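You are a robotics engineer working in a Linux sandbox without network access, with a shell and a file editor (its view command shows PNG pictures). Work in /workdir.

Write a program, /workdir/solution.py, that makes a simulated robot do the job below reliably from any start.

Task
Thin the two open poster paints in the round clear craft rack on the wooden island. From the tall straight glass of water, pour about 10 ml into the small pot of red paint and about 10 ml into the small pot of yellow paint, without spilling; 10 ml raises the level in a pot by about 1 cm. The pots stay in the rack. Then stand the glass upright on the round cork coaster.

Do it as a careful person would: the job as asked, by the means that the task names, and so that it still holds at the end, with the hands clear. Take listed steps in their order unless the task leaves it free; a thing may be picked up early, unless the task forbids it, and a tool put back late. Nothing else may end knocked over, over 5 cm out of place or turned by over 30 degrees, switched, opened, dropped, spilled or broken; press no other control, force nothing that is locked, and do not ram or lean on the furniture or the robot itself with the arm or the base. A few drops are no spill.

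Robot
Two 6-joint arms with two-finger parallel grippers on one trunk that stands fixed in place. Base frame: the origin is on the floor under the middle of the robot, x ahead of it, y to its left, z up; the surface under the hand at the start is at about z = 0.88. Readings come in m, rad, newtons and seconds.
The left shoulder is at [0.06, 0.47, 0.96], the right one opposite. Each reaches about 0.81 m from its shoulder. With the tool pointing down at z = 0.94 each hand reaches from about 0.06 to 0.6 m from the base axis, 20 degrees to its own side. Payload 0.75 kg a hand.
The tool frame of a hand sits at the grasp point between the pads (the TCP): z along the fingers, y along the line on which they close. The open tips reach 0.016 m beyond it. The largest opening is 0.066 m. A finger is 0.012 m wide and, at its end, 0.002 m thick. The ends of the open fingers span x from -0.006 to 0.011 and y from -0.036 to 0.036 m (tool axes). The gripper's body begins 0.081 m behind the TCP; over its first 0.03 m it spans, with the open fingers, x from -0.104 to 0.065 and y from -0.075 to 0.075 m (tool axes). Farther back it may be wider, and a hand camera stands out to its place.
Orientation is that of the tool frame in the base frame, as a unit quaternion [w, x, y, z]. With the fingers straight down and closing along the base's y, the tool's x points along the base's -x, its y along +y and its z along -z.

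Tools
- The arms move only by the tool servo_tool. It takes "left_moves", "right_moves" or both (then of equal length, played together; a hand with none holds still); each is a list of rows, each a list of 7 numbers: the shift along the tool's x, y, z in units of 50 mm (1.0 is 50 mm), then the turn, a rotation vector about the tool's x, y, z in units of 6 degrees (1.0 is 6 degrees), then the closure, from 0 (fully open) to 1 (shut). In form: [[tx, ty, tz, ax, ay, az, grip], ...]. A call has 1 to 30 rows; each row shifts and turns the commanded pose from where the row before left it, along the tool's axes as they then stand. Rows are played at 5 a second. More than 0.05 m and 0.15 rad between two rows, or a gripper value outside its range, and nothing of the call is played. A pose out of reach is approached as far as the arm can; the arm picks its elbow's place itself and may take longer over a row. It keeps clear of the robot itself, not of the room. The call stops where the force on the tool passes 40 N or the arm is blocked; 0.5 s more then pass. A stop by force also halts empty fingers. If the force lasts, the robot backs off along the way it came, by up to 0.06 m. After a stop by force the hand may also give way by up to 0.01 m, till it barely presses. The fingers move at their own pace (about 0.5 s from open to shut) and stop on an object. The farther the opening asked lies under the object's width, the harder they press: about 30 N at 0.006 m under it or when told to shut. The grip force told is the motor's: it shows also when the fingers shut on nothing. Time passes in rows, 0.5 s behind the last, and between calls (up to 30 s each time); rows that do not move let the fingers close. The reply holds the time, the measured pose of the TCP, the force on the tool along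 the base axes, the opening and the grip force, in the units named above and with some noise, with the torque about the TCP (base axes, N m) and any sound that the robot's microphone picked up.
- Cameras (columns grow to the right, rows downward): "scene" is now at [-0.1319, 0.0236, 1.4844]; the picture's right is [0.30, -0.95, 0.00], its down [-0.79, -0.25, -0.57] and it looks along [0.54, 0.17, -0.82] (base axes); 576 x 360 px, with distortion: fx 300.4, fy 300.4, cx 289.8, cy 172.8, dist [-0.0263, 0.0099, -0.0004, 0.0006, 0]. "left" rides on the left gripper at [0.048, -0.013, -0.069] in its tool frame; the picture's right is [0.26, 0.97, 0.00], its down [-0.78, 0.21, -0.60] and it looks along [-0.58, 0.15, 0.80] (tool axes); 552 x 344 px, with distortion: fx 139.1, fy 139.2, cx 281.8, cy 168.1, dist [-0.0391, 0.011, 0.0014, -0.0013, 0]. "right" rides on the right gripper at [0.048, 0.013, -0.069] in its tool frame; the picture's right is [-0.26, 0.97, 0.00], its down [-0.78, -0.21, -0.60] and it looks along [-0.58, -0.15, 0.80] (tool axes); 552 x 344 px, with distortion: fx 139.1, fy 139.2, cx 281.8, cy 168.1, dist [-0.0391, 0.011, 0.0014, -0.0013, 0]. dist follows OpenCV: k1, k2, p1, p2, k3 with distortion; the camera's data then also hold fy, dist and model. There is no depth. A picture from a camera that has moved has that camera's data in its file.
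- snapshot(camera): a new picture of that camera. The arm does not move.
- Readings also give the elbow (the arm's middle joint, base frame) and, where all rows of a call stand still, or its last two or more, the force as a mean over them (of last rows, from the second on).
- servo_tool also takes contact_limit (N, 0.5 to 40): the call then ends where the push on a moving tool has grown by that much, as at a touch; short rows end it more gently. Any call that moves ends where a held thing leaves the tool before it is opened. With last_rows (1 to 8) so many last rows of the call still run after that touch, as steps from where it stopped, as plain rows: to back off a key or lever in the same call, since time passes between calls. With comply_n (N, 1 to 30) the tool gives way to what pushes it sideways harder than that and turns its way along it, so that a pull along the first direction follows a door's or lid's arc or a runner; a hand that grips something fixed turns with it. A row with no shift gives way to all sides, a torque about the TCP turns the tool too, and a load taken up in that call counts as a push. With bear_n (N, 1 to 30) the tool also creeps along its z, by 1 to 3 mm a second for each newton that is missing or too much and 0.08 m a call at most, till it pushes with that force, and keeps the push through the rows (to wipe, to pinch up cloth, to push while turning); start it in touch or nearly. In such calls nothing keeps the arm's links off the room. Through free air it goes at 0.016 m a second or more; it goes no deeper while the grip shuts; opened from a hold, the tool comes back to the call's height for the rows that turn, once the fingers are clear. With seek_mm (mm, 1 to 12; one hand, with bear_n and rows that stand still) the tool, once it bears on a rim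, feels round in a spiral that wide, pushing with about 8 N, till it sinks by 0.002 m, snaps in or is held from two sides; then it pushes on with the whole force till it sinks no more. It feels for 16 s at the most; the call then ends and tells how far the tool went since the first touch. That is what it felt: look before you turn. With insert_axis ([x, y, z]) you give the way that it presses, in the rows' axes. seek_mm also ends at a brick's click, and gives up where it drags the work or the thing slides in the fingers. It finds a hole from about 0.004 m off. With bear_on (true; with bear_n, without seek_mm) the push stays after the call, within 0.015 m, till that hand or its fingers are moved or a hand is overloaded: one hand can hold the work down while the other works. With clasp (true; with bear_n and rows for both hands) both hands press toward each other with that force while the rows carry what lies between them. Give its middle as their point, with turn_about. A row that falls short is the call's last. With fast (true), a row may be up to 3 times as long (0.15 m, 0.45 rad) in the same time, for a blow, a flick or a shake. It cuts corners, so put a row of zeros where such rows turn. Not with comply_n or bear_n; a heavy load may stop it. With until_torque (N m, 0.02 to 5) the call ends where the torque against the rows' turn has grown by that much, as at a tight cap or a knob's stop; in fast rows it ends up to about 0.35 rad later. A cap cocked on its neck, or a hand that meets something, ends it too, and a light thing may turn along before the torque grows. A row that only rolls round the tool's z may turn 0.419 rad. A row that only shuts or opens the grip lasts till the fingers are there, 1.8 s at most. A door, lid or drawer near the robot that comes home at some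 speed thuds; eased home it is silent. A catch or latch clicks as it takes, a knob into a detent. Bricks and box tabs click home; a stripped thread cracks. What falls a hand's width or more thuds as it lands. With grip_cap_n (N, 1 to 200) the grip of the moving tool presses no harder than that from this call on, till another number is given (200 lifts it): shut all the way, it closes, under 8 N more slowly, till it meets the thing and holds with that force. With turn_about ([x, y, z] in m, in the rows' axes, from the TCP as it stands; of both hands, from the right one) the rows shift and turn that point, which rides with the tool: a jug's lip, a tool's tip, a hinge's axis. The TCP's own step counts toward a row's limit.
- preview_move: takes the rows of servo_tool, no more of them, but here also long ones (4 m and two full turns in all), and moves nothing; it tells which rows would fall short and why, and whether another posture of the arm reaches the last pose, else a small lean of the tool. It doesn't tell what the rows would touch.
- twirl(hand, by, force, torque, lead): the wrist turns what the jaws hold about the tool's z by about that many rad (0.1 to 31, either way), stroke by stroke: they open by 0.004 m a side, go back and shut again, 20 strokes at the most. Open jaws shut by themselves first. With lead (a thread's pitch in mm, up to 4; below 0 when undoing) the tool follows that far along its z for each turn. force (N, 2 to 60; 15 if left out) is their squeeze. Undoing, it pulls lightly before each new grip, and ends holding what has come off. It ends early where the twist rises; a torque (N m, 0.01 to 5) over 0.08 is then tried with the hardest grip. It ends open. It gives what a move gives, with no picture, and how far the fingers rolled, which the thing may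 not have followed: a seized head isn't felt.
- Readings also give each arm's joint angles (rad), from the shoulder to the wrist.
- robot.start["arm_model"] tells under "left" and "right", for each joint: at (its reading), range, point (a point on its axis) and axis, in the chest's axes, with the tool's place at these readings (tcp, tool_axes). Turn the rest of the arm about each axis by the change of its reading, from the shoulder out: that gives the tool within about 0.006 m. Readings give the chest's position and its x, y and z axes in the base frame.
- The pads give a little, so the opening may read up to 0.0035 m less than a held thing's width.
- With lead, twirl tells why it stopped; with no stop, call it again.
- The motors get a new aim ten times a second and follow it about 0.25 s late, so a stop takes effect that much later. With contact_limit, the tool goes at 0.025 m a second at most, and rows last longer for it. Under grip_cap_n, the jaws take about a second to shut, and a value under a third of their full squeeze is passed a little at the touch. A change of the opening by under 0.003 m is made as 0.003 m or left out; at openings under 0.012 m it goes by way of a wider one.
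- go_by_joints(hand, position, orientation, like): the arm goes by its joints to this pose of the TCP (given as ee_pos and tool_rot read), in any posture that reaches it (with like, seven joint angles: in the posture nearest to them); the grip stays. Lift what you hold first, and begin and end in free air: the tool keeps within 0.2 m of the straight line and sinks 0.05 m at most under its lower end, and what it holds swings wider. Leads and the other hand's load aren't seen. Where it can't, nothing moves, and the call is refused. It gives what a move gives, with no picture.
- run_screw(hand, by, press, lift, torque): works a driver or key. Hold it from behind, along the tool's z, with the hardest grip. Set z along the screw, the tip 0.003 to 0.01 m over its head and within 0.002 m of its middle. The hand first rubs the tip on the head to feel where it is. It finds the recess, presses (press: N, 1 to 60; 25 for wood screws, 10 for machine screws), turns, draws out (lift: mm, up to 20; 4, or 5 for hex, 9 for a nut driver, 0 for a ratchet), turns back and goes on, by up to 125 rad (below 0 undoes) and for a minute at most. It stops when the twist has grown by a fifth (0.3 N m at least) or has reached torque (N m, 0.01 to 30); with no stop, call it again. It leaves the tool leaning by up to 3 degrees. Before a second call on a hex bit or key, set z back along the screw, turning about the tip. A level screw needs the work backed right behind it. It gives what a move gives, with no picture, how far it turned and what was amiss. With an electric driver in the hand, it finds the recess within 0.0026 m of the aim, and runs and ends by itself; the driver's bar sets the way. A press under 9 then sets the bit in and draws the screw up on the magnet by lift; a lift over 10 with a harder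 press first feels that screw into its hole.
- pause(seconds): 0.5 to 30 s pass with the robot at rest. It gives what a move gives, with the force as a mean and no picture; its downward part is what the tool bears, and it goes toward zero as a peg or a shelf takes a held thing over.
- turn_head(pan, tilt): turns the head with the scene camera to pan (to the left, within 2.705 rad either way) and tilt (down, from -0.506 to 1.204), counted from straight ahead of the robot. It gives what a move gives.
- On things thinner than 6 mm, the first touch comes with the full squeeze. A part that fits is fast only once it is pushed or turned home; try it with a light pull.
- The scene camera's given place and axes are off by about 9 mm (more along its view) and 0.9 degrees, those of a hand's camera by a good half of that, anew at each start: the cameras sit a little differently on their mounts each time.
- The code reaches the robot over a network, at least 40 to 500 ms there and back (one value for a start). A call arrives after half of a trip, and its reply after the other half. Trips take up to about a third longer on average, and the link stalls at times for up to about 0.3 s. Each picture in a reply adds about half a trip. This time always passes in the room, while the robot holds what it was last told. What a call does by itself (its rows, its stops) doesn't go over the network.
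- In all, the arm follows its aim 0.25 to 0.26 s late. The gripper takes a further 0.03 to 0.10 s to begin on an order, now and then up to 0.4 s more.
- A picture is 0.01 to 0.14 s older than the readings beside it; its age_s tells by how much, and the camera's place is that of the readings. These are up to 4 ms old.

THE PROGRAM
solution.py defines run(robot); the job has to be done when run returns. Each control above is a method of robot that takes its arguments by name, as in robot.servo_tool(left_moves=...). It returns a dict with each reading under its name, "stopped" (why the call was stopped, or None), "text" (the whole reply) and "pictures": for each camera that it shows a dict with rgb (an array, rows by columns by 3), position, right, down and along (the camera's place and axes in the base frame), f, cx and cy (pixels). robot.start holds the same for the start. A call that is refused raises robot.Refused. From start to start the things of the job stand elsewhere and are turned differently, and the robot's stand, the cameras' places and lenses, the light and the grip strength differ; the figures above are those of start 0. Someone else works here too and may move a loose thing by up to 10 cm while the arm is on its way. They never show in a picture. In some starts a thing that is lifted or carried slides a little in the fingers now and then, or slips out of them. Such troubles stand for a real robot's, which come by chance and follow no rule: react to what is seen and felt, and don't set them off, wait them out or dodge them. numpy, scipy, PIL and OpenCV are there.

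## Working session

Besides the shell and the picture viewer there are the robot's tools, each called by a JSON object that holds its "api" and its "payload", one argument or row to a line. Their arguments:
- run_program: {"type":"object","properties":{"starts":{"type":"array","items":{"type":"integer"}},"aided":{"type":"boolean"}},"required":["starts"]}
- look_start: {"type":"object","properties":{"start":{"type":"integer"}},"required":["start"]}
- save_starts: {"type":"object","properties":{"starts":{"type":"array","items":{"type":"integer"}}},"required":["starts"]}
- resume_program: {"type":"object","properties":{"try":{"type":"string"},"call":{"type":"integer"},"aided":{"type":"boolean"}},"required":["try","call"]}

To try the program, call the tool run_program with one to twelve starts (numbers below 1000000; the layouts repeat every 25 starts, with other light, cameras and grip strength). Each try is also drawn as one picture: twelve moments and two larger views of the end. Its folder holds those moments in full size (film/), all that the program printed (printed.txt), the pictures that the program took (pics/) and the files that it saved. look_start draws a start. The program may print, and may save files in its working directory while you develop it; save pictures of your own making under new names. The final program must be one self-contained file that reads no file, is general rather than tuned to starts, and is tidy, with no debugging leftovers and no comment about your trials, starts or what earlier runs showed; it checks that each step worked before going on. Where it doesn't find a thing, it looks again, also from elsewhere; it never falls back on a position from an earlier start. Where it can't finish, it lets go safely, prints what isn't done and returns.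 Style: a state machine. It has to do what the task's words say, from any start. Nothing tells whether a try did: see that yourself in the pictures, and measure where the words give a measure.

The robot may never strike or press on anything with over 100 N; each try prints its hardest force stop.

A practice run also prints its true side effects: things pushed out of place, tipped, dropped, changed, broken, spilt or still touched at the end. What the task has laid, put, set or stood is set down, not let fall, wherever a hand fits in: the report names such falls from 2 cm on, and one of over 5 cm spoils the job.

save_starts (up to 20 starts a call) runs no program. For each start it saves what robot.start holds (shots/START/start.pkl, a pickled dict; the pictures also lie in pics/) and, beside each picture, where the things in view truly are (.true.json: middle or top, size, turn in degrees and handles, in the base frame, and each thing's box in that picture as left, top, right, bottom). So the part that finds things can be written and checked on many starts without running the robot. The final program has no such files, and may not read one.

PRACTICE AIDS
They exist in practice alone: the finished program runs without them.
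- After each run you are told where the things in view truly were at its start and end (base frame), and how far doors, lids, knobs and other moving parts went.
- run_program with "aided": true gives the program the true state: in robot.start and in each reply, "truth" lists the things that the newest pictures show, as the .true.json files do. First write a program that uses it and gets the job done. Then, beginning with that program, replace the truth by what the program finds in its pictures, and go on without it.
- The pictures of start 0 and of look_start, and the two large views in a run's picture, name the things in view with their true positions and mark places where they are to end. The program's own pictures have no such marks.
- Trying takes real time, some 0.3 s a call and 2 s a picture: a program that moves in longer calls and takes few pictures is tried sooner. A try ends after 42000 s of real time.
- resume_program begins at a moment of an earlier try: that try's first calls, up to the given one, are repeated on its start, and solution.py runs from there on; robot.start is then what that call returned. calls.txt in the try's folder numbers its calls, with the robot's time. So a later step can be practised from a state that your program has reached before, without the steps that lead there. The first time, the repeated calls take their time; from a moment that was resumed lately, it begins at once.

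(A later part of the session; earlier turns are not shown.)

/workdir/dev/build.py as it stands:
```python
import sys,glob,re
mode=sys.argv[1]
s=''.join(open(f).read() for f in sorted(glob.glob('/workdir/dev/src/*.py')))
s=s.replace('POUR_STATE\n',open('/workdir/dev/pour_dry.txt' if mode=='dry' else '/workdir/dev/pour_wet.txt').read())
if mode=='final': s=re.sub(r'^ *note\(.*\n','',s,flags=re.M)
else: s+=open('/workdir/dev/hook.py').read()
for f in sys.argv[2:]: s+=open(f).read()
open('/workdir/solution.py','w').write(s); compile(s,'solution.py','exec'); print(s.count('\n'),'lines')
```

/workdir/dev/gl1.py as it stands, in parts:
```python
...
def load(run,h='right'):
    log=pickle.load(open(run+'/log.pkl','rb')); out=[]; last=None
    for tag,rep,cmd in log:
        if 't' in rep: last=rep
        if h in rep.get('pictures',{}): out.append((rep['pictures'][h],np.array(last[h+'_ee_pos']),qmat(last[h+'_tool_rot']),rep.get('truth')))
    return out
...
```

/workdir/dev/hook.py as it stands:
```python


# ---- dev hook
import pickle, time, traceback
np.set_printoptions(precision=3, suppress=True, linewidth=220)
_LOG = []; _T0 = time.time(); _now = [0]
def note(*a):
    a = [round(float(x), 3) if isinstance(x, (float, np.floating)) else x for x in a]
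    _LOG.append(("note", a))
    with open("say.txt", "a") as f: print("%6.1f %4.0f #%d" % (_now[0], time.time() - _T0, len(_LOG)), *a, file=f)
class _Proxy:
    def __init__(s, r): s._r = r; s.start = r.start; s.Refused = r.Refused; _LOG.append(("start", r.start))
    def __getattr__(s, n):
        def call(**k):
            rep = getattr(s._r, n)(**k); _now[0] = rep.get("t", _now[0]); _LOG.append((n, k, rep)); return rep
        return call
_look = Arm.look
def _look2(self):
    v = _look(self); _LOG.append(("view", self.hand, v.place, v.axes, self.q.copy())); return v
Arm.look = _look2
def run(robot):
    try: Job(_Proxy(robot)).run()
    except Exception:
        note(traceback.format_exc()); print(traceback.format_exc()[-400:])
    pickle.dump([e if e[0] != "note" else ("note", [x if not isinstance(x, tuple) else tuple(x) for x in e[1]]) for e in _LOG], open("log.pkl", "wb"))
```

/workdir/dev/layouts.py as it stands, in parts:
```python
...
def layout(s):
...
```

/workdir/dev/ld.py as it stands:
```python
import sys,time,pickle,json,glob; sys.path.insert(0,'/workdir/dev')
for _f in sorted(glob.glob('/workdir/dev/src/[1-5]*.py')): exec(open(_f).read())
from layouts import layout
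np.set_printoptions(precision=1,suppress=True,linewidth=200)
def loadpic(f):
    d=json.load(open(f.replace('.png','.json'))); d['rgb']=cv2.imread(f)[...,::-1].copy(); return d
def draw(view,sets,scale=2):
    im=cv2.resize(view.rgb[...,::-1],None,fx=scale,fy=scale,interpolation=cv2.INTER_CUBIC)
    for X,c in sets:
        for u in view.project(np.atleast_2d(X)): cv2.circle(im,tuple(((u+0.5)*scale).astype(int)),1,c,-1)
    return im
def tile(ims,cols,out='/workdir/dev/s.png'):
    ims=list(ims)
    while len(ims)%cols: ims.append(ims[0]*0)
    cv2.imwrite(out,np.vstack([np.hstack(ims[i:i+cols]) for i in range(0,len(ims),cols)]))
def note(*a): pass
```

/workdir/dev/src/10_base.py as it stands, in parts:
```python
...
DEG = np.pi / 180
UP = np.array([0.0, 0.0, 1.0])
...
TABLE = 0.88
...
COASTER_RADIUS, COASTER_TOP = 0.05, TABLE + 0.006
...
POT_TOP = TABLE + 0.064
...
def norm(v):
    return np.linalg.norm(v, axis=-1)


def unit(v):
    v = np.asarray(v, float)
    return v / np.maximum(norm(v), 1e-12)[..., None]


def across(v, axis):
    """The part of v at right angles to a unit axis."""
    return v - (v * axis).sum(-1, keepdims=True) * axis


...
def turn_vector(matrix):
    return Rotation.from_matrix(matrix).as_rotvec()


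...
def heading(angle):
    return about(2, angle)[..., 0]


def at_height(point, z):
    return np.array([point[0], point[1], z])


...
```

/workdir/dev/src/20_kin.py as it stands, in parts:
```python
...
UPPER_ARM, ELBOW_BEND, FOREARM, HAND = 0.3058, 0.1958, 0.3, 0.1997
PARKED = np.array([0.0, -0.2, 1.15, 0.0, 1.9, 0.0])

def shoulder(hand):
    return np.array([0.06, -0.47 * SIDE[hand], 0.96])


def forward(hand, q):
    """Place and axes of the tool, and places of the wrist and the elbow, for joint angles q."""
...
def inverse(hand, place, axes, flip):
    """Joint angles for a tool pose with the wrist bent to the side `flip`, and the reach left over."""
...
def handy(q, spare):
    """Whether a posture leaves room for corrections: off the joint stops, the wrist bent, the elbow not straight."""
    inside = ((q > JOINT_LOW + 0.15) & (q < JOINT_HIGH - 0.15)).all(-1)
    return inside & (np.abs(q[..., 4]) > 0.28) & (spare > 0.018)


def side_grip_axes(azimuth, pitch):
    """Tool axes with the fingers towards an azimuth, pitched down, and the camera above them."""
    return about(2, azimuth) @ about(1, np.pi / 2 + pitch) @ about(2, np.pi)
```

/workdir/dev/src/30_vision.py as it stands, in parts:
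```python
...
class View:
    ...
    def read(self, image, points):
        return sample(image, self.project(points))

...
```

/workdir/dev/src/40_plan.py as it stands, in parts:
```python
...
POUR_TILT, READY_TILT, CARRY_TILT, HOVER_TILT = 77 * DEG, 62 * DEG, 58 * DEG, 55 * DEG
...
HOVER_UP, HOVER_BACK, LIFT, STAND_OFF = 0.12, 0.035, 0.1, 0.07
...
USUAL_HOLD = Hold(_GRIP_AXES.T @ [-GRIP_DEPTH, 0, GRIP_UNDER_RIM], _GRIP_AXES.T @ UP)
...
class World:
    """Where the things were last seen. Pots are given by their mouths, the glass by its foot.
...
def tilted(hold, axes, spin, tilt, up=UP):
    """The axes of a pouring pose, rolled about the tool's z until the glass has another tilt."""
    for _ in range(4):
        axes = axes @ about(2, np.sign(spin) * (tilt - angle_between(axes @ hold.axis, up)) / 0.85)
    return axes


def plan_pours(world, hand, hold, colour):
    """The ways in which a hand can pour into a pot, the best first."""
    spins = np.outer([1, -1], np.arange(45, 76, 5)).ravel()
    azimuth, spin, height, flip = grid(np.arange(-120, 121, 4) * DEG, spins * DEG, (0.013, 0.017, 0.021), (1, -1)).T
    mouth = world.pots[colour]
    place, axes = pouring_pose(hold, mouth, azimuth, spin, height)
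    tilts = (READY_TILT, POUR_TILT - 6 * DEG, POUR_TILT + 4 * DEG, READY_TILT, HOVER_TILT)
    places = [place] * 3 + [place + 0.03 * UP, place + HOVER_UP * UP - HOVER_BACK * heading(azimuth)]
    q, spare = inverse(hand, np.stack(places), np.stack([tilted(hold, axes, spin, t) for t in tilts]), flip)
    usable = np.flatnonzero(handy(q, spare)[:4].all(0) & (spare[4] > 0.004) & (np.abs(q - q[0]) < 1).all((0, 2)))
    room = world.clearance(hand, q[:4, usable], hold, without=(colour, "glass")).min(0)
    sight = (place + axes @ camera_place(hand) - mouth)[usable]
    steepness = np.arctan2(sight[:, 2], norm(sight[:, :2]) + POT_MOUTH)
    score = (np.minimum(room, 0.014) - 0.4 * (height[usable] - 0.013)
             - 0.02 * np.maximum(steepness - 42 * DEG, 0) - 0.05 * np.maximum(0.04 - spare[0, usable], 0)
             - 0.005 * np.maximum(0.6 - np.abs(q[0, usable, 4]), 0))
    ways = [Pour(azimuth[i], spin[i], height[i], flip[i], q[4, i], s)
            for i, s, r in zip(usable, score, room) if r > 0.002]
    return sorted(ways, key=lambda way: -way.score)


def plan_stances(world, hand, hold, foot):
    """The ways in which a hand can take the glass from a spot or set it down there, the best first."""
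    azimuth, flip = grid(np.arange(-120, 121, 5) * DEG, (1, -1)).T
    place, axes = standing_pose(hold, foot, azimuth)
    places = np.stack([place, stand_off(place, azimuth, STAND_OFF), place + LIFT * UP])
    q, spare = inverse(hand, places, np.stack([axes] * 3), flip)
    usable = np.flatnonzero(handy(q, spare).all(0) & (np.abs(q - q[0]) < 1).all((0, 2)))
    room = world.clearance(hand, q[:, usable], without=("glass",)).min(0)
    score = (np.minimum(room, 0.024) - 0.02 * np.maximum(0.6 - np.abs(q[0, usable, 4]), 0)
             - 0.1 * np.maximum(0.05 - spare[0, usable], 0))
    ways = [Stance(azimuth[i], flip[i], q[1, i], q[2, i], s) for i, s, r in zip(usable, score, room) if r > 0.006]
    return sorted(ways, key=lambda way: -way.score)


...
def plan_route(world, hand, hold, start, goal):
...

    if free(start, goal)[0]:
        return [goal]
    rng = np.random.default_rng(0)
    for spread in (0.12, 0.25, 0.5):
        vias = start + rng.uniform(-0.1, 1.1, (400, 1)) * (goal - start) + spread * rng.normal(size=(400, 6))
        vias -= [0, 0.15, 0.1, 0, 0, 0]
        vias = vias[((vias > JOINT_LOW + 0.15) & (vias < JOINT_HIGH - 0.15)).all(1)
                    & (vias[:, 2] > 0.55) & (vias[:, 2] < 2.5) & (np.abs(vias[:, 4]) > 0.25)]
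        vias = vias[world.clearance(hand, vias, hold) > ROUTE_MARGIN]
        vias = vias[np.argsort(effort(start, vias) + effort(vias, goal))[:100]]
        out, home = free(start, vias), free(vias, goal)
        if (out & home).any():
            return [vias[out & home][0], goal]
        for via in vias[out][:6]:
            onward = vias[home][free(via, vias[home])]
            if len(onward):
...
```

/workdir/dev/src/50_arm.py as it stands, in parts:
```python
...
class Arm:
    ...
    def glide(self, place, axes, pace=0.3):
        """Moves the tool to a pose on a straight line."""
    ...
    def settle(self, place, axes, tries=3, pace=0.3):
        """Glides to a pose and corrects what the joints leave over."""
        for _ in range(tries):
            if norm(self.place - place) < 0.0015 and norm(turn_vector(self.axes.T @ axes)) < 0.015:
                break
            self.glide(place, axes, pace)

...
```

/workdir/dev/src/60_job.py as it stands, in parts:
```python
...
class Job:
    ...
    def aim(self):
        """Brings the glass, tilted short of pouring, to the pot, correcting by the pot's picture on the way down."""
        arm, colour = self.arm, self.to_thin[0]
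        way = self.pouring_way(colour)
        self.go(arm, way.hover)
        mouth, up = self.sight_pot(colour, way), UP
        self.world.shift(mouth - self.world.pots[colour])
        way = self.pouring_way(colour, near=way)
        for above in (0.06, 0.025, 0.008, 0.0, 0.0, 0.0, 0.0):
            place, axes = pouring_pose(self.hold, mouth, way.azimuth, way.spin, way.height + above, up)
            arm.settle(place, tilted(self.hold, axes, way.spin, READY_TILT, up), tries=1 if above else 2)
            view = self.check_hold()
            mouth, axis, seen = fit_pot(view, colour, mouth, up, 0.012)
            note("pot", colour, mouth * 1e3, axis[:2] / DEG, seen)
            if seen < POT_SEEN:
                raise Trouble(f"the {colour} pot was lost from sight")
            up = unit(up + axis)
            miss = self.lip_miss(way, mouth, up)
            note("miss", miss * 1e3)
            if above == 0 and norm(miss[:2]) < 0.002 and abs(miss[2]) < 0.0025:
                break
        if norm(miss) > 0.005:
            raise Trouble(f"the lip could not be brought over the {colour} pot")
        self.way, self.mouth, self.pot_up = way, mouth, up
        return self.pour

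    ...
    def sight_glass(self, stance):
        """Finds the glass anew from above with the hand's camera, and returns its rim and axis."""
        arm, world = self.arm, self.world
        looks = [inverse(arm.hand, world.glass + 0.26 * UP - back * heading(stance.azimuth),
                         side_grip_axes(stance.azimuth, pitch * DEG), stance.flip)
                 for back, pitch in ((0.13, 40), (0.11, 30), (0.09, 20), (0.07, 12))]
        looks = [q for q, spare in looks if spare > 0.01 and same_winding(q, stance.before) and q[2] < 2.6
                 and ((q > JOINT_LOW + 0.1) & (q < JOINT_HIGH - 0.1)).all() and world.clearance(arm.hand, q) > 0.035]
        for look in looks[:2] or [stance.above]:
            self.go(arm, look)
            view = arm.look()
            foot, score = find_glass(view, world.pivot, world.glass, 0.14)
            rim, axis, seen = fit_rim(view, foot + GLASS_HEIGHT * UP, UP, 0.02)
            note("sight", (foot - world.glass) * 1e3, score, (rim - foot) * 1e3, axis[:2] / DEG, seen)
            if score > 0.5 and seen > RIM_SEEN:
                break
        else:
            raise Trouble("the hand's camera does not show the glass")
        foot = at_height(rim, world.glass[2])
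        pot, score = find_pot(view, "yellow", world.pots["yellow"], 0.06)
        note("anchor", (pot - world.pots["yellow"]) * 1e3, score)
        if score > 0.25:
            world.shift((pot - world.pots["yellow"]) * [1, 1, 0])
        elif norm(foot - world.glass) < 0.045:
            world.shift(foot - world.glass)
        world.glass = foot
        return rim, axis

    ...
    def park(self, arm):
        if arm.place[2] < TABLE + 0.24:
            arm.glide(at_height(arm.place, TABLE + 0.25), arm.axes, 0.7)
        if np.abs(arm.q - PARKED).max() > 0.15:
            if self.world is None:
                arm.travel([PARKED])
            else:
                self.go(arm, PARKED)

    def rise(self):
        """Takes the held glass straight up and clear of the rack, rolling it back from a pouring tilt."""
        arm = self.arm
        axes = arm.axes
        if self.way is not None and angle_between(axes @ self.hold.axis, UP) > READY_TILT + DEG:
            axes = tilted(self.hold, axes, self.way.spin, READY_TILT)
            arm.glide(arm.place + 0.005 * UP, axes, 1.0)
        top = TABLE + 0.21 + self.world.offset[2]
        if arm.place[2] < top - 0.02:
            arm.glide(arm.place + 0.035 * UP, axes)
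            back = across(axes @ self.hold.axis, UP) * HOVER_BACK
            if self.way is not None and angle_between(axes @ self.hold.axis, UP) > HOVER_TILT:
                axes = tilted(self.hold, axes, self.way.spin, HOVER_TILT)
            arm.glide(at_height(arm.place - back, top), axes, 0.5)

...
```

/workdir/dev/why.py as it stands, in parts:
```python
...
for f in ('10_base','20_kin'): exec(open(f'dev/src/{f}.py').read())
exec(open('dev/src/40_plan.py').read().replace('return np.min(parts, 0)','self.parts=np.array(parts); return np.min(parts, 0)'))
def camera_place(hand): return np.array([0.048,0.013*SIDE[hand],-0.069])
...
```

View /workdir/runs/015_start9/film.png

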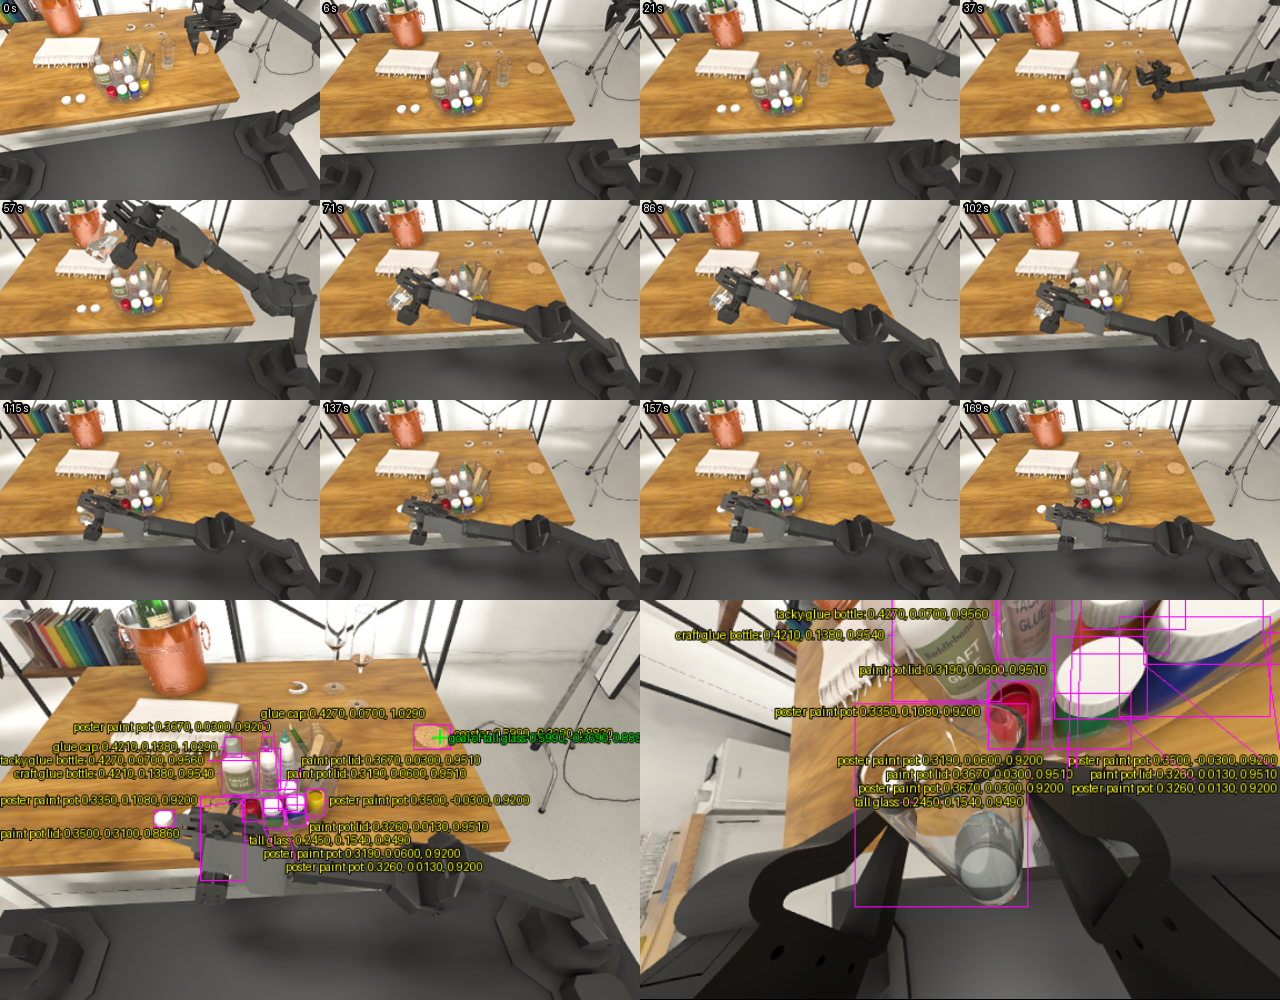

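```bash
cd /workdir; cat > dev/force.py <<'EOF'
exec(open('/workdir/dev/ld.py').read())
np.set_printoptions(precision=2,suppress=True,linewidth=220)
def jac(hand,q):
    p,R=forward(hand,q)[:2]; J=np.zeros((6,6))
    for i in range(6):
        d=np.zeros(6); d[i]=1e-5; p2,R2=forward(hand,q+d)[:2]
        J[:3,i]=(p2-p)/1e-5; J[3:,i]=turn_vector(R2@R.T)/1e-5
    return J
if __name__=='__main__':
  L=pickle.load(open(sys.argv[1]+'/log.pkl','rb')); last={}
  for i,e in enumerate(L):
    if e[0]=='servo_tool':
        hand='right' if 'right_moves' in e[1] else 'left'; r=e[2]
        q=np.delete(np.array(r[hand+'_joint angles']),2); F=np.r_[r[hand+'_ft_force'],r[hand+'_ft_torque']]
        J=jac(hand,q); dq=q-last.get(hand,q); last[hand]=q
        print(i+1,hand[0],'q3 %.2f'%q[2],'dq',''.join('+' if d>.003 else '-' if d<-.003 else '0' for d in dq),'F',F[:3],'tau',J.T@F,'STOP' if r['stopped'] else '')
EOF
python dev/force.py runs/015_start9; python - <<'EOF'
import pickle
L=pickle.load(open('/workdir/runs/015_start9/log.pkl','rb'))
print(L[92][2]['text'][:1500])
EOF
```

```text
3 r q3 1.15 dq 000000 F [ 1.5  2.  -7.1] tau [ 0.55  2.09  1.63  0.23 -0.37  0.02] 
5 l q3 1.16 dq 000000 F [-12.6   0.6 -16.4] tau [-0.11  1.41  5.26 -0.06  3.37 -0.06] 
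18 r q3 1.58 dq +-+--- F [10.9  6.3  9.7] tau [ 0.48 -0.5  -4.52 -0.3  -2.7   0.03] 
20 r q3 1.85 dq +-+--- F [ 8.3 10.2  5.6] tau [ 0.67  0.39 -3.78 -0.37 -2.23  0.02] 
29 r q3 2.22 dq +++--+ F [0.8 0.6 5.6] tau [-0.02 -2.16 -2.42 -0.57  0.43  0.1 ] 
31 r q3 2.35 dq -++--+ F [-0.6  2.5  5.5] tau [ 0.83 -2.72 -2.83 -0.47  1.14  0.08] 
36 r q3 2.30 dq -+--0- F [-8.2 -7.6  2.8] tau [-0.5  -1.77  1.74  0.51  0.34  0.14] 
41 r q3 2.25 dq -+---+ F [-7.2 -7.1  4.1] tau [-0.44 -1.96  1.36  0.38  0.14  0.08] 
46 r q3 2.25 dq --0+-- F [  0.7   2.3 -11.3] tau [ 0.58  5.2   3.58  0.29 -1.67 -0.04] 
51 r q3 2.25 dq 00000+ F [ 1.   0.2 -6.5] tau [-0.11  3.59  2.77  0.46 -1.57  0.07] 
56 r q3 2.12 dq -+---+ F [-10.5  -6.8   1.5] tau [ 0.24 -1.6   2.04  0.34  0.38  0.1 ] 
58 r q3 2.12 dq -+0+-- F [-7.1 -5.2  2.7] tau [-0.17 -1.97  0.8   0.27  0.63  0.1 ] 
63 r q3 2.12 dq 000-00 F [-6.5 -5.1  3.7] tau [-0.32 -2.27  0.49  0.22  0.67  0.  ] 
68 r q3 2.10 dq 0--+-- F [  0.    1.2 -15. ] tau [ 0.35  7.48  5.58  0.54 -2.15 -0.06] 
73 r q3 1.99 dq 0--+-- F [  2.    3.  -13.7] tau [ 0.33  7.35  5.36  0.55 -1.39 -0.11] 
82 r q3 1.47 dq ++-++- F [ -9.1 -12.2 -10.5] tau [-2.38  1.26  4.72  1.43  2.02 -0.14] 
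84 r q3 0.61 dq ++-++- F [ 0.2 -1.   0.8] tau [-0.66 -0.25  0.11 -0.31  0.55 -0.19] 
86 r q3 0.45 dq ++-++- F [ -6.6 -29.3 -14.5] tau [-1.77  5.    6.63 -0.24  5.92 -0.15] 
93 r q3 0.53 dq --+--+ F [ -7.4 -30.2 -15. ] tau [-1.56  5.83  7.67  0.08  6.2  -0.07] STOP
103 r q3 0.44 dq -+-++- F [ -8.4 -27.6 -15.2] tau [-0.72  5.59  6.86 -0.07  5.79 -0.14] 
110 r q3 0.52 dq 0-+--+ F [ -9.2 -30.8 -15.3] tau [-0.97  5.92  7.83  0.06  6.34 -0.08] STOP
120 r q3 0.43 dq ++---+ F [ -2.7 -22.   -7.3] tau [-3.68  2.25  3.4   0.13  4.32 -0.13] 
127 r q3 0.52 dq --+--+ F [ -4.1 -26.8  -9.8] tau [-3.7   3.7   4.9   0.38  4.8  -0.2 ] STOP
130 r q3 0.35 dq 0+-++- F [ -2.7 -23.8  -7.7] tau [-3.86  1.78  2.8  -0.36  4.09 -0.19] 
132 r q3 0.27 dq 0+-++- F [-0.7 -1.1 -4.2] tau [-0.07  3.07  2.03  0.38  1.03 -0.16] 
134 r q3 0.26 dq ++0-++ F [ 1.2  8.8 -2.6] tau [ 0.91  3.33  1.59  0.74 -0.54 -0.11] 
136 r q3 0.26 dq 0----0 F [ 0.5 -7.1 -5.4] tau [-1.67  2.62  1.89 -0.04  1.33 -0.21] 
145 r q3 0.43 dq -0+--+ F [ -1.5 -21.   -7.5] tau [-3.92  3.33  3.62  0.19  3.76 -0.19] STOP
148 r q3 0.25 dq ++-++- F [ 1.1  6.6 -5.2] tau [ 1.2   4.08  1.94  0.83 -0.9  -0.16] 
150 r q3 0.27 dq 00+000 F [ 1.4 12.5 -6.7] tau [ 2.09  5.83  2.7   1.26 -1.31 -0.18] 
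152 r q3 0.32 dq +-+-0+ F [ 0.7 11.1 -1.8] tau [ 1.81  2.43  0.85  0.62 -1.2  -0.15] STOP
155 r q3 0.34 dq 0-+++- F [ -1.5 -19.9  -5.5] tau [-3.44  2.49  2.82 -0.14  3.56 -0.2 ] STOP
158 r q3 0.34 dq 0+0++- F [ 0.9  6.4 -1.9] tau [ 0.81  1.63  0.52  0.17 -0.84 -0.16] STOP
161 r q3 0.23 dq 0+-++- F [  0.6  13.2 -13.6] tau [ 2.34 10.24  5.2   2.41 -0.66 -0.14] 
163 r q3 0.31 dq 0-+--+ F [ 1.8 15.4  2.5] tau [ 2.11 -1.15 -1.67  0.26 -2.53  0.17] STOP
166 r q3 0.30 dq 0--++- F [ 1.4 19.2 -4.8] tau [ 3.24  3.98  0.99  1.3  -2.69  0.03] 
168 r q3 0.29 dq 00-++- F [ 2.2 10.2 -7.4] tau [ 1.17  5.16  2.13  0.98 -1.54 -0.14] 
170 r q3 0.29 dq +-+++- F [0.3 4.  0.5] tau [ 0.36  0.12 -0.08 -0.15 -0.32 -0.11] STOP
173 r q3 0.24 dq 0--++- F [ 0.7  1.8 -9. ] tau [ 0.22  5.76  2.96  1.01 -0.06 -0.09] 
175 r q3 0.21 dq 0--++- F [ 0.2  3.7 -8.6] tau [ 0.92  5.74  2.89  1.17 -0.29 -0.15] 
177 r q3 0.35 dq +0+0-+ F [ 0.6 16.1  0.8] tau [ 2.85  0.03 -1.19  0.51 -2.68 -0.01] STOP
180 r q3 0.23 dq 0--++- F [-0.9 -6.7 -1.9] tau [-0.65  0.65  0.72 -0.25  0.99 -0.11] 
182 r q3 0.22 dq 00-0+- F [ 0.5 -2.2 -1.5] tau [-0.52  0.57  0.33 -0.24  0.07 -0.08] 
184 r q3 0.30 dq +++0+- F [-0.4 -1.7 -3.4] tau [-0.13  2.21  1.37  0.27  0.56 -0.1 ] STOP
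t: 63.2
left_ee_pos: [0.3635, 0.4698, 1.2458]
left_tool_rot: [0.142, -0.001, 0.99, 0.0]
left_ft_force: [-0.8, 0.7, -0.7]
left_ft_torque: [0.02, -0.13, -0.01]
left_finger_gap: 0.0661
left_gripper_force: 0.0
left_joint angles: [0.002, -0.19, 0.0, 1.152, -0.002, 1.897, 0.002]
left_elbow: [0.0619, 0.47, 1.2659]
right_ee_pos: [0.2694, 0.1604, 1.0784]
right_tool_rot: [-0.295, 0.931, 0.026, 0.215]
right_ft_force: [-7.4, -30.2, -15.0]
right_ft_torque: [0.39, -0.27, 0.1]
right_finger_gap: 0.0597
right_gripper_force: 30.0
right_joint angles: [1.321, 0.75, 0.0, 0.531, -0.26, 1.161, -1.859]
right_elbow: [0.121, -0.23, 1.139]
right joints allow a turn about the tool's z of: [4.887, -1.222]
chest position: [-0.0001, -0.0001, 0.9599]
chest axes: [[1.0, 0.0, 0.0], [0.0, 1.0, 0.0], [0.0, 0.0, 1.0]]
head pan, tilt: [-0.052, 0.85]
stops so far: 1, the hardest at 40 N
stopped in row 7 (right hand): the force on the tool passed its limit at 40 N (the readings are from after the stop); the commanded pose is now the measured one
```

```bash
cd /workdir; cat > dev/force2.py <<'EOF'
exec(open('/workdir/dev/force.py').read().split("if __name__")[0])
def jw(hand,q):
    w=forward(hand,q)[2]; return np.column_stack([(forward(hand,q+1e-5*np.eye(6)[i])[2]-w)/1e-5 for i in range(3)])
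L=pickle.load(open(sys.argv[1]+'/log.pkl','rb')); last={}
for i,e in enumerate(L):
    if e[0]=='servo_tool':
        hand='right' if 'right_moves' in e[1] else 'left'; r=e[2]
        q=np.delete(np.array(r[hand+'_joint angles']),2); F=np.r_[r[hand+'_ft_force'],r[hand+'_ft_torque']]
        dq=q-last.get(hand,q); last[hand]=q
        p,R,w,el=forward(hand,q)
        print(i+1,hand[0],'q2 %.2f q3 %.2f'%(q[1],q[2]),''.join('+' if d>.003 else '-' if d<-.003 else '0' for d in dq),'|F| %4.1f'%norm(F[:3]),'tauw',jw(hand,q).T@F[:3],'M',F[3:]@R,'STOP' if r['stopped'] else '')
EOF
python dev/force2.py runs/015_start9 | head -40
```

```text
3 r q2 -0.19 q3 1.15 000000 |F|  7.5 tauw [0.51 2.45 1.99] M [ 0.13 -0.47  0.02] 
5 l q2 -0.20 q3 1.16 000000 |F| 20.7 tauw [-0.14 -1.96  1.89] M [0.03 0.06 0.06] 
18 r q2 -0.26 q3 1.58 +-+--- |F| 15.9 tauw [-0.07  2.13 -1.89] M [-0.44 -0.08  0.03] 
20 r q2 -0.29 q3 1.85 +-+--- |F| 14.3 tauw [-0.03  2.54 -1.63] M [-0.2  -0.27  0.02] 
29 r q2 -0.18 q3 2.22 +++--+ |F|  5.7 tauw [-0.1  -1.37 -1.63] M [ 0.04 -0.15  0.1 ] 
31 r q2 -0.01 q3 2.35 -++--+ |F|  6.1 tauw [ 0.58 -1.37 -1.48] M [-0.23  0.31  0.08] 
36 r q2 0.05 q3 2.30 -+--0- |F| 11.5 tauw [ 0.25 -1.76  1.76] M [-0.04 -0.09  0.14] 
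41 r q2 0.10 q3 2.25 -+---+ |F| 10.9 tauw [ 0.1  -2.05  1.27] M [ 0.14 -0.49  0.08] 
46 r q2 0.10 q3 2.25 --0+-- |F| 11.6 tauw [0.33 3.59 1.97] M [-0.12  0.4  -0.04] 
51 r q2 0.10 q3 2.25 00000+ |F|  6.6 tauw [-0.18  2.03  1.22] M [ 0.13 -0.48  0.07] 
56 r q2 0.20 q3 2.12 -+---+ |F| 12.6 tauw [ 0.81 -1.44  2.19] M [-0.22  0.36  0.1 ] 
58 r q2 0.21 q3 2.12 -+0+-- |F|  9.2 tauw [ 0.39 -1.57  1.21] M [-0.21  0.27  0.1 ] 
63 r q2 0.21 q3 2.12 000-00 |F|  9.1 tauw [ 0.28 -1.87  0.89] M [-0.22  0.07  0.  ] 
68 r q2 0.18 q3 2.10 0--+-- |F| 15.0 tauw [0.29 5.17 3.27] M [-0.18  0.46 -0.06] 
73 r q2 0.03 q3 1.99 0--+-- |F| 14.2 tauw [0.27 5.23 3.23] M [-0.35  0.29 -0.11] 
82 r q2 0.11 q3 1.47 ++-++- |F| 18.5 tauw [-0.42 -0.25  3.21] M [ 0.49  0.   -0.14] 
84 r q2 0.47 q3 0.61 ++-++- |F|  1.3 tauw [-0.23 -0.7  -0.34] M [-0.55  0.   -0.19] 
86 r q2 0.76 q3 0.45 ++-++- |F| 33.4 tauw [-0.37 -0.76  0.88] M [ 0.4   0.35 -0.15] 
93 r q2 0.75 q3 0.53 --+--+ |F| 34.5 tauw [-0.16 -0.2   1.65] M [ 0.42  0.24 -0.07] STOP
103 r q2 0.76 q3 0.44 -+-++- |F| 32.6 tauw [ 0.19 -0.12  1.14] M [ 0.36  0.38 -0.14] 
110 r q2 0.75 q3 0.52 0-+--+ |F| 35.6 tauw [ 0.09 -0.32  1.59] M [ 0.39  0.28 -0.08] STOP
120 r q2 0.90 q3 0.43 ++---+ |F| 23.3 tauw [-0.59 -0.65  0.5 ] M [-0.2  -0.03 -0.13] 
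127 r q2 0.89 q3 0.52 --+--+ |F| 28.8 tauw [-0.32  0.38  1.57] M [ 0.38  0.01 -0.2 ] STOP
130 r q2 0.93 q3 0.35 0+-++- |F| 25.2 tauw [-0.78 -0.89  0.13] M [ 0.46  0.05 -0.19] 
132 r q2 0.97 q3 0.27 0+-++- |F|  4.4 tauw [0.28 2.1  1.07] M [-0.36  0.19 -0.16] 
134 r q2 0.99 q3 0.26 ++0-++ |F|  9.3 tauw [-0.01  3.31  1.56] M [-0.53  0.09 -0.11] 
136 r q2 0.99 q3 0.26 0----0 |F|  8.9 tauw [-0.82  1.61  0.87] M [ 0.47  0.06 -0.21] 
145 r q2 0.99 q3 0.43 -0+--+ |F| 22.3 tauw [-1.03  0.98  1.27] M [ 0.4  -0.01 -0.19] STOP
148 r q2 1.06 q3 0.25 ++-++- |F|  8.5 tauw [-0.05  4.16  2.02] M [ 0.35 -0.06 -0.16] 
150 r q2 1.06 q3 0.27 00+000 |F| 14.3 tauw [0.29 5.99 2.86] M [-0.08  0.11 -0.18] 
152 r q2 1.06 q3 0.32 +-+-0+ |F| 11.3 tauw [0.47 2.75 1.17] M [-0.53  0.15 -0.15] STOP
155 r q2 1.05 q3 0.34 0-+++- |F| 20.7 tauw [-0.7   0.24  0.57] M [ 0.39  0.1  -0.2 ] STOP
158 r q2 1.09 q3 0.34 0+0++- |F|  6.7 tauw [-0.03  1.95  0.83] M [-0.09  0.21 -0.16] STOP
161 r q2 1.12 q3 0.23 0+-++- |F| 19.0 tauw [0.68 9.88 4.84] M [-0.54  0.1  -0.14] 
163 r q2 1.11 q3 0.31 0-+--+ |F| 15.7 tauw [ 0.17  0.49 -0.02] M [-0.44 -0.08  0.17] STOP
166 r q2 1.10 q3 0.30 0--++- |F| 19.8 tauw [0.7  5.36 2.38] M [-0.44  0.09  0.03] 
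168 r q2 1.10 q3 0.29 00-++- |F| 12.8 tauw [-0.48  5.78  2.74] M [ 0.31  0.16 -0.14] 
170 r q2 1.09 q3 0.29 +-+++- |F|  4.0 tauw [0.1  0.28 0.08] M [-0.42  0.25 -0.11] STOP
173 r q2 1.08 q3 0.24 0--++- |F|  9.2 tauw [-0.28  5.55  2.76] M [ 0.45  0.22 -0.09] 
175 r q2 1.07 q3 0.21 0--++- |F|  9.4 tauw [0.13 5.64 2.79] M [ 0.33  0.17 -0.15] 
```

```bash
cd /workdir; cat dev/layouts.py; cat dev/plantest.py; cat dev/scenetest.py; python - <<'EOF'
import pickle
L=pickle.load(open('/workdir/runs/015_start9/log.pkl','rb'))
print(L[92][2]['truth'][:2] if isinstance(L[92][2].get('truth'),list) else L[92][2].get('truth'))
print(L[88-1][2].keys()); print(L[87][2]['truth'][:3])
EOF
```

```text
import json,glob,numpy as np
def layout(s):
    T=[]
    for f in glob.glob(f'/workdir/shots/{s}/pics/*.true.json'): T+=json.load(open(f))['things']
    def all_(n):
        out=[]
        for t in T:
            if t['name']==n and not any(np.allclose(t['centre'],o) for o in out): out.append(np.array(t['centre']))
        return out
    pots=all_('poster paint pot'); lids=[l for l in all_('paint pot lid') if l[2]>0.93]
    op=[p for p in pots if not any(np.linalg.norm(p[:2]-l[:2])<0.01 for l in lids)]
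    op.sort(key=lambda p:p[1])
    g=all_('tall glass'); c=all_('coaster')
    return dict(yellow=op[0] if op else None,red=op[-1] if len(op)>1 else None,glass=g[0] if g else None,coaster=c[0] if c else None,loose=[l for l in all_('paint pot lid') if l[2]<0.9],all=T)
if __name__=='__main__':
    for s in range(25):
        L=layout(s); R=np.array([0.06,-0.47]); Lf=np.array([0.06,0.47])
        print(s,' '.join('%s %s R%.2f L%.2f |'%(k[0],np.round(L[k][:2],3),np.linalg.norm(L[k][:2]-R),np.linalg.norm(L[k][:2]-Lf)) if L[k] is not None else k+' ?' for k in('yellow','red','glass','coaster')))
    names={}
    for s in range(25):
        for t in layout(s)['all']: names.setdefault(t['name'],set()).add(s)
    for n in names: print(n,len(names[n]))
import sys,time; sys.path.insert(0,'dev')
for f in ('10_base','20_kin','40_plan'): exec(open(f'dev/src/{f}.py').read())
def camera_place(hand): return np.array([0.048,0.013*SIDE[hand],-0.069])
from layouts import layout
np.set_printoptions(precision=2,suppress=True,linewidth=200)
for s in range(25):
    L=layout(s); w=World({c:at_height(L[c],POT_TOP) for c in('red','yellow')},0,at_height(L['glass'],TABLE),at_height(L['coaster'],COASTER_TOP))
    G=w.glass; w.glass=None; out=[]; t=time.time()
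    for h,c in(('right','red'),('left','red'),('right','yellow')):
        P=plan_pours(w,h,USUAL_HOLD,c)
        out.append('%s%s '%(h[0],c[0])+('%4d %3d %2d %+d %4.1f'%(P[0].azimuth/DEG,P[0].spin/DEG,P[0].height*1e3,P[0].flip,P[0].score*1e3) if P else ' '*19))
    for h,f in(('right',G),('left',G),('right',w.coaster)):
        S=plan_stances(w,h,USUAL_HOLD,f)
        out.append(h[0]+' '+('%4d %+d %4.1f n%2d'%(S[0].azimuth/DEG,S[0].flip,S[0].score*1e3,len(S)) if S else ' '*16))
    print('%2d'%s,'|'.join(out),'%.1f'%(time.time()-t))
import sys,time,pickle; sys.path.insert(0,'dev')
for f in ('10_base','20_kin','30_vision'): exec(open(f'dev/src/{f}.py').read())
from layouts import layout
np.set_printoptions(precision=0,suppress=True,linewidth=200)
for s in map(int,sys.argv[1:]) if sys.argv[1:] else range(25):
    st=pickle.load(open(f'shots/{s}/start.pkl','rb')); v=View(st['pictures']['scene']); L=layout(s%25); t=time.time()
    red,rs=find_pot(v,'red',WORK_MIDDLE,WORK_REACH); y,ys=find_pot(v,'yellow',red,0.18); yaw,ls=find_rack_yaw(v,y)
    pv=y-RACK_YELLOW; g,gs=find_glass(v,pv); c,cs=find_coaster(v,pv); _b=best_spot
    def second(f,p):
        global best_spot
        best_spot=lambda sc,*a:_b(lambda S:sc(S)*(norm(S-p)>0.06),*a); r=f(v,pv)[1]; best_spot=_b; return r
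    g2,c2=second(find_glass,g),second(find_coaster,c); e=lambda p,k:'%4.0f %4.0f'%tuple((p-L[k])[:2]*1e3)
    pl=paleness(v)
    print('%2d r %s %.2f | y %s %.2f | yaw %3.0f %.2f | g %s %.2f | c %s %.2f | 2nd %.2f %.2f spots %d %.1fs'%(s,e(red,'red'),rs,e(y,'yellow'),ys,yaw/DEG,ls,e(g,'glass'),gs,e(c,'coaster'),cs,g2,c2,len(bare_spots(v)),time.time()-t))
[{'name': 'tall glass', 'centre': [0.236, 0.165, 1.058], 'size': [0.064, 0.062, 0.15], 'yaw': -105.0, 'tilt': 57, 'foot_top_z': [0.99, 1.127]}, {'name': 'poster paint pot', 'centre': [0.335, 0.108, 0.92], 'size': [0.041, 0.041, 0.047], 'yaw': -90.0, 'tilt': 0, 'foot_top_z': [0.897, 0.944]}]
dict_keys(['stopped', 'text', 'taken', 'truth', 'pictures'])
[{'name': 'tall glass', 'centre': [0.231, 0.166, 1.078], 'size': [0.064, 0.062, 0.15], 'yaw': -105.0, 'tilt': 57, 'foot_top_z': [1.01, 1.146]}, {'name': 'poster paint pot', 'centre': [0.335, 0.108, 0.92], 'size': [0.041, 0.041, 0.047], 'yaw': -90.0, 'tilt': 0, 'foot_top_z': [0.897, 0.944]}, {'name': 'poster paint pot', 'centre': [0.35, -0.03, 0.92], 'size': [0.041, 0.041, 0.047], 'yaw': -90.0, 'tilt': 0, 'foot_top_z': [0.897, 0.944]}]
```

```bash
cd /workdir; python - <<'EOF'
import re
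def sub(f,a,b,n=1):
    s=open(f).read(); assert s.count(a)>=1,(f,a); assert n==0 or s.count(a)==n,(f,a,s.count(a)); open(f,'w').write(s.replace(a,b))
k='dev/src/20_kin.py'; p='dev/src/40_plan.py'; j='dev/src/60_job.py'
sub(k,"PARKED = np","SPARE_REACH = 0.038  # A straighter elbow makes the joints' friction read as a large force.\nPARKED = np")
sub(k,"(spare > 0.018)","(spare > SPARE_REACH)")
sub(k,"def side_grip_axes",'''def drawn_in(hand, place, axes):
    """A tool place, moved level towards the shoulder as far as it takes to keep the elbow bent."""
    v = place - HAND * axes[..., 2] - shoulder(hand)
    allowed = np.sqrt(np.maximum((UPPER_ARM + FOREARM - SPARE_REACH - 0.001) ** 2 - v[..., 2] ** 2, 0))
    return place - unit(across(v, UP)) * np.maximum(norm(v[..., :2]) - allowed, 0)[..., None]


def side_grip_axes''')
sub(p,'''    tilts = (READY_TILT, POUR_TILT - 6 * DEG, POUR_TILT + 4 * DEG, READY_TILT, HOVER_TILT)
    places = [place] * 3 + [place + 0.03 * UP, place + HOVER_UP * UP - HOVER_BACK * heading(azimuth)]
    q, spare = inverse(hand, np.stack(places), np.stack([tilted(hold, axes, spin, t) for t in tilts]), flip)
    usable = np.flatnonzero(handy(q, spare)[:4].all(0) & (spare[4] > 0.004) & (np.abs(q - q[0]) < 1).all((0, 2)))
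''','''    tilts = (READY_TILT, POUR_TILT - 6 * DEG, POUR_TILT + 4 * DEG, READY_TILT, HOVER_TILT)
    hover = drawn_in(hand, place + HOVER_UP * UP - HOVER_BACK * heading(azimuth), axes)
    places = np.stack([place] * 3 + [place + 0.025 * UP, hover])
    q, spare = inverse(hand, places, np.stack([tilted(hold, axes, spin, t) for t in tilts]), flip)
    usable = np.flatnonzero(handy(q, spare).all(0) & (np.abs(q - q[0]) < 1).all((0, 2)))
''')
sub(p,"- 0.05 * np.maximum(0.04 - spare[0, usable], 0)","- 0.1 * np.maximum(0.06 - spare[0, usable], 0)")
sub(p,"0.1 * np.maximum(0.05 - spare[0, usable], 0))\n    ways = [Stance","0.1 * np.maximum(0.06 - spare[0, usable], 0))\n    ways = [Stance")
sub(p,"(vias[:, 2] > 0.55)","(vias[:, 2] > 0.95)")
sub(j,"if spare > 0.01 and same","if spare > SPARE_REACH and same")
sub(j,"            arm.settle(place, tilted(self.hold, axes, way.spin, READY_TILT, up), tries=1 if above else 2)",
"            place = drawn_in(arm.hand, place, axes) if above > 0.03 else place\n            arm.settle(place, tilted(self.hold, axes, way.spin, READY_TILT, up), tries=1 if above else 2)")
sub(j,"arm.glide(at_height(arm.place - back, top), axes, 0.5)","arm.glide(drawn_in(arm.hand, at_height(arm.place - back, top), axes), axes, 0.5)")
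sub(j,"arm.glide(at_height(arm.place, TABLE + 0.25), arm.axes, 0.7)","arm.glide(drawn_in(arm.hand, at_height(arm.place, TABLE + 0.25), arm.axes), arm.axes, 0.7)")
EOF
cat > dev/plantest.py <<'EOF'
exec(open('/workdir/dev/ld.py').read())
for s in range(25):
    L=layout(s); w=World({c:at_height(L[c],POT_TOP) for c in('red','yellow')},0); G=at_height(L['glass'],TABLE); w.coaster=at_height(L['coaster'],COASTER_TOP)
    out=[]; t=time.time()
    for h,c in(('right','red'),('left','red'),('right','yellow'),('left','yellow')):
        P=plan_pours(w,h,USUAL_HOLD,c)
        out.append('%s%s '%(h[0],c[0])+('%4d %3d %2d %+d %4.1f'%(P[0].azimuth/DEG,P[0].spin/DEG,P[0].height*1e3,P[0].flip,P[0].score*1e3) if P else ' '*19))
    for h,f in(('right',G),('left',G),('right',w.coaster)):
        S=plan_stances(w,h,USUAL_HOLD,f)
        out.append(h[0]+' '+('%4d %+d %4.1f n%2d'%(S[0].azimuth/DEG,S[0].flip,S[0].score*1e3,len(S)) if S else ' '*16))
    print('%2d'%s,'|'.join(out),'G',np.round(G[:2]*100).astype(int),'pv',np.round(w.pivot[:2]*100).astype(int))
EOF
python dev/plantest.py
```

```text
 0 rr                    |lr  -12 -65 17 +1 12.4|ry    0  70 21 +1  6.9|ly   64 -50 13 +1 11.4|r  -25 +1 24.0 n54|l  -25 +1 24.0 n18|r  -29 +1 24.0 n44 G [39 -6] pv [42 20]
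 1 rr                    |lr  -12 -65 17 +1 12.4|ry    0  70 21 +1  6.9|ly   64 -50 13 +1 11.7|r    0 +1 24.0 n47|l                 |r  -29 +1 24.0 n36 G [44 -8] pv [42 15]
 2 rr                    |lr    4 -59 17 +1 11.5|ry    0  70 21 -1  6.9|ly   64 -50 13 +1 10.9|r   -5 +1 24.0 n44|l  -35 +1 24.0 n27|r   -5 +1 24.0 n26 G [39  2] pv [49 20]
 3 rr  -52  65 21 +1  5.4|lr  -12 -65 17 +1 12.4|ry   76 -75 13 +1  7.4|ly   64 -50 13 +1 11.7|r  -65 +1 24.0 n61|l                 |r  -20 +1 24.0 n28 G [ 45 -28] pv [47  8]
 4 rr  -96  70 21 +1  9.0|lr  -12 -65 17 +1 12.4|ry   76 -75 13 +1  7.4|ly                    |r  -50 +1 24.0 n49|l                 |r  -10 +1 24.0 n38 G [ 28 -25] pv [47 -8]
 5 rr  -48  75 21 +1 -1.3|lr  -12 -65 17 +1 12.4|ry    0  70 21 +1  6.9|ly   64 -50 13 +1 11.7|r  -35 +1 24.0 n54|l  -40 +1 24.0 n20|r   -5 +1 24.0 n32 G [33 -9] pv [47 11]
 6 rr                    |lr  -12 -65 17 +1 12.4|ry    0  70 21 +1  6.9|ly   64 -50 13 +1 11.7|r   20 +1 16.5 n14|l                 |r  -55 +1 24.0 n54 G [ 59 -11] pv [54 10]
 7 rr  -40  45 13 +1  9.5|lr  -12 -65 17 +1 12.4|ry   76 -75 13 +1  7.4|ly   64 -50 13 +1 11.4|r    0 +1 24.0 n47|l                 |r  -14 +1 24.0 n40 G [ 48 -21] pv [47  2]
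 8 rr  -92  70 21 +1  9.0|lr  -12 -65 17 +1 12.4|ry   76 -75 13 -1  7.4|ly   16 -55 21 +1 -4.6|r  -35 +1 24.0 n54|l                 |r  -14 +1 24.0 n42 G [ 36 -33] pv [42 -9]
 9 rr  -40  45 13 +1  9.3|lr  -12 -65 17 +1 12.4|ry   76 -75 13 +1  7.4|ly   64 -50 13 +1 11.7|r   25 +1 24.0 n35|l                 |r  -50 +1 24.0 n54 G [ 48 -16] pv [43  5]
10 rr                    |lr  -12 -65 17 +1 12.4|ry    0  70 21 +1  6.9|ly   64 -50 13 +1 11.4|r    5 +1 24.0 n51|l   -5 +1 22.8 n12|r  -25 +1 24.0 n36 G [44 -5] pv [48 15]
11 rr  -40  45 13 +1  9.5|lr  -12 -65 17 +1 12.4|ry   76 -75 13 +1  7.4|ly   76 -75 13 +1  8.3|r  -50 +1 24.0 n59|l                 |r  -10 +1 24.0 n22 G [ 48 -29] pv [51  0]
12 rr  -92  70 21 +1  9.0|lr  -12 -65 17 +1 12.4|ry   76 -75 13 -1  7.4|ly   59 -70 21 +1  2.5|r  -59 +1 24.0 n47|l                 |r  -40 +1 24.0 n50 G [ 30 -32] pv [42 -6]
13 rr                    |lr  -12 -65 17 +1 12.4|ry    0  70 21 +1  6.9|ly   64 -50 13 +1 11.7|r  -50 +1 24.0 n58|l                 |r  -25 +1 24.0 n32 G [ 38 -20] pv [52 10]
14 rr  -56  75 21 +1  7.9|lr  -12 -65 13 +1 12.5|ry   76 -75 13 +1  7.4|ly   64 -50 13 +1 11.7|r  -45 +1 24.0 n57|l  -29 +1 24.0 n 8|r  -10 +1 24.0 n30 G [ 41 -13] pv [52  5]
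15 rr  -52  70 21 +1  3.4|lr  -12 -65 17 +1 12.4|ry   76 -75 13 +1  7.4|ly   64 -50 13 +1 11.7|r  -20 +1 24.0 n54|l                 |r  -20 +1 24.0 n32 G [ 41 -14] pv [43 10]
16 rr  -64  75 21 +1  6.8|lr  -12 -65 17 +1 12.4|ry   76 -75 13 +1  7.4|ly   64 -50 13 +1 11.7|r  -55 +1 24.0 n58|l                 |r  -14 +1 24.0 n18 G [ 36 -23] pv [52  5]
17 rr                    |lr    0 -45 17 -1  5.9|ry    0  70 21 +1  6.9|ly   64 -50 13 +1 11.6|r  -50 +1 24.0 n56|l  -50 +1 19.8 n 8|r    5 +1 24.0 n34 G [ 35 -18] pv [44 15]
18 rr  -40  45 13 +1  9.0|lr  -12 -65 17 +1 12.4|ry   76 -75 13 -1  7.4|ly   59 -70 21 -1  2.7|r  -65 +1 24.0 n60|l                 |r  -25 +1 24.0 n40 G [ 36 -31] pv [47 -4]
19 rr  -40  45 13 +1  9.5|lr  -12 -65 17 +1 12.4|ry   76 -75 13 +1  7.4|ly   72 -75 13 +1  6.1|r  -45 +1 24.0 n57|l  -40 +1 23.4 n10|r  -10 +1 24.0 n32 G [ 36 -16] pv [53  0]
20 rr  -40  45 13 +1  9.2|lr  -12 -65 17 +1 12.4|ry   76 -75 13 -1  7.4|ly   48 -50 21 +1  6.4|r  -55 +1 24.0 n58|l                 |r  -20 +1 24.0 n36 G [ 34 -25] pv [47 -2]
21 rr                    |lr  -12 -65 17 +1 12.4|ry    0  70 21 +1  6.9|ly   64 -50 13 +1 11.7|r   65 +1 24.0 n22|l                 |r  -35 +1 24.0 n50 G [49 -5] pv [42 15]
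22 rr                    |lr  -12 -75 21 +1  8.0|ry    0  70 21 -1  6.4|ly   64 -50 13 +1 11.7|r   50 +1 24.0 n48|l   14 +1 20.1 n11|r  -50 +1 24.0 n50 G [31  0] pv [33 20]
23 rr  -80  70 21 +1  9.0|lr  -12 -75 21 +1  8.0|ry   76 -75 13 +1  7.4|ly   64 -50 13 +1 11.7|r  -14 +1 24.0 n52|l                 |r  -10 +1 24.0 n41 G [ 40 -26] pv [38  0]
24 rr                    |lr    8 -59 13 +1  7.6|ry   -8  70 17 -1  1.1|ly   64 -50 13 +1 10.7|r  -14 +1 24.0 n46|l  -29 +1 24.0 n22|r  -45 +1 24.0 n57 G [44 -3] pv [55 20]
```

```bash
cd /workdir; python dev/build.py dry
```

```text
1278 lines
```

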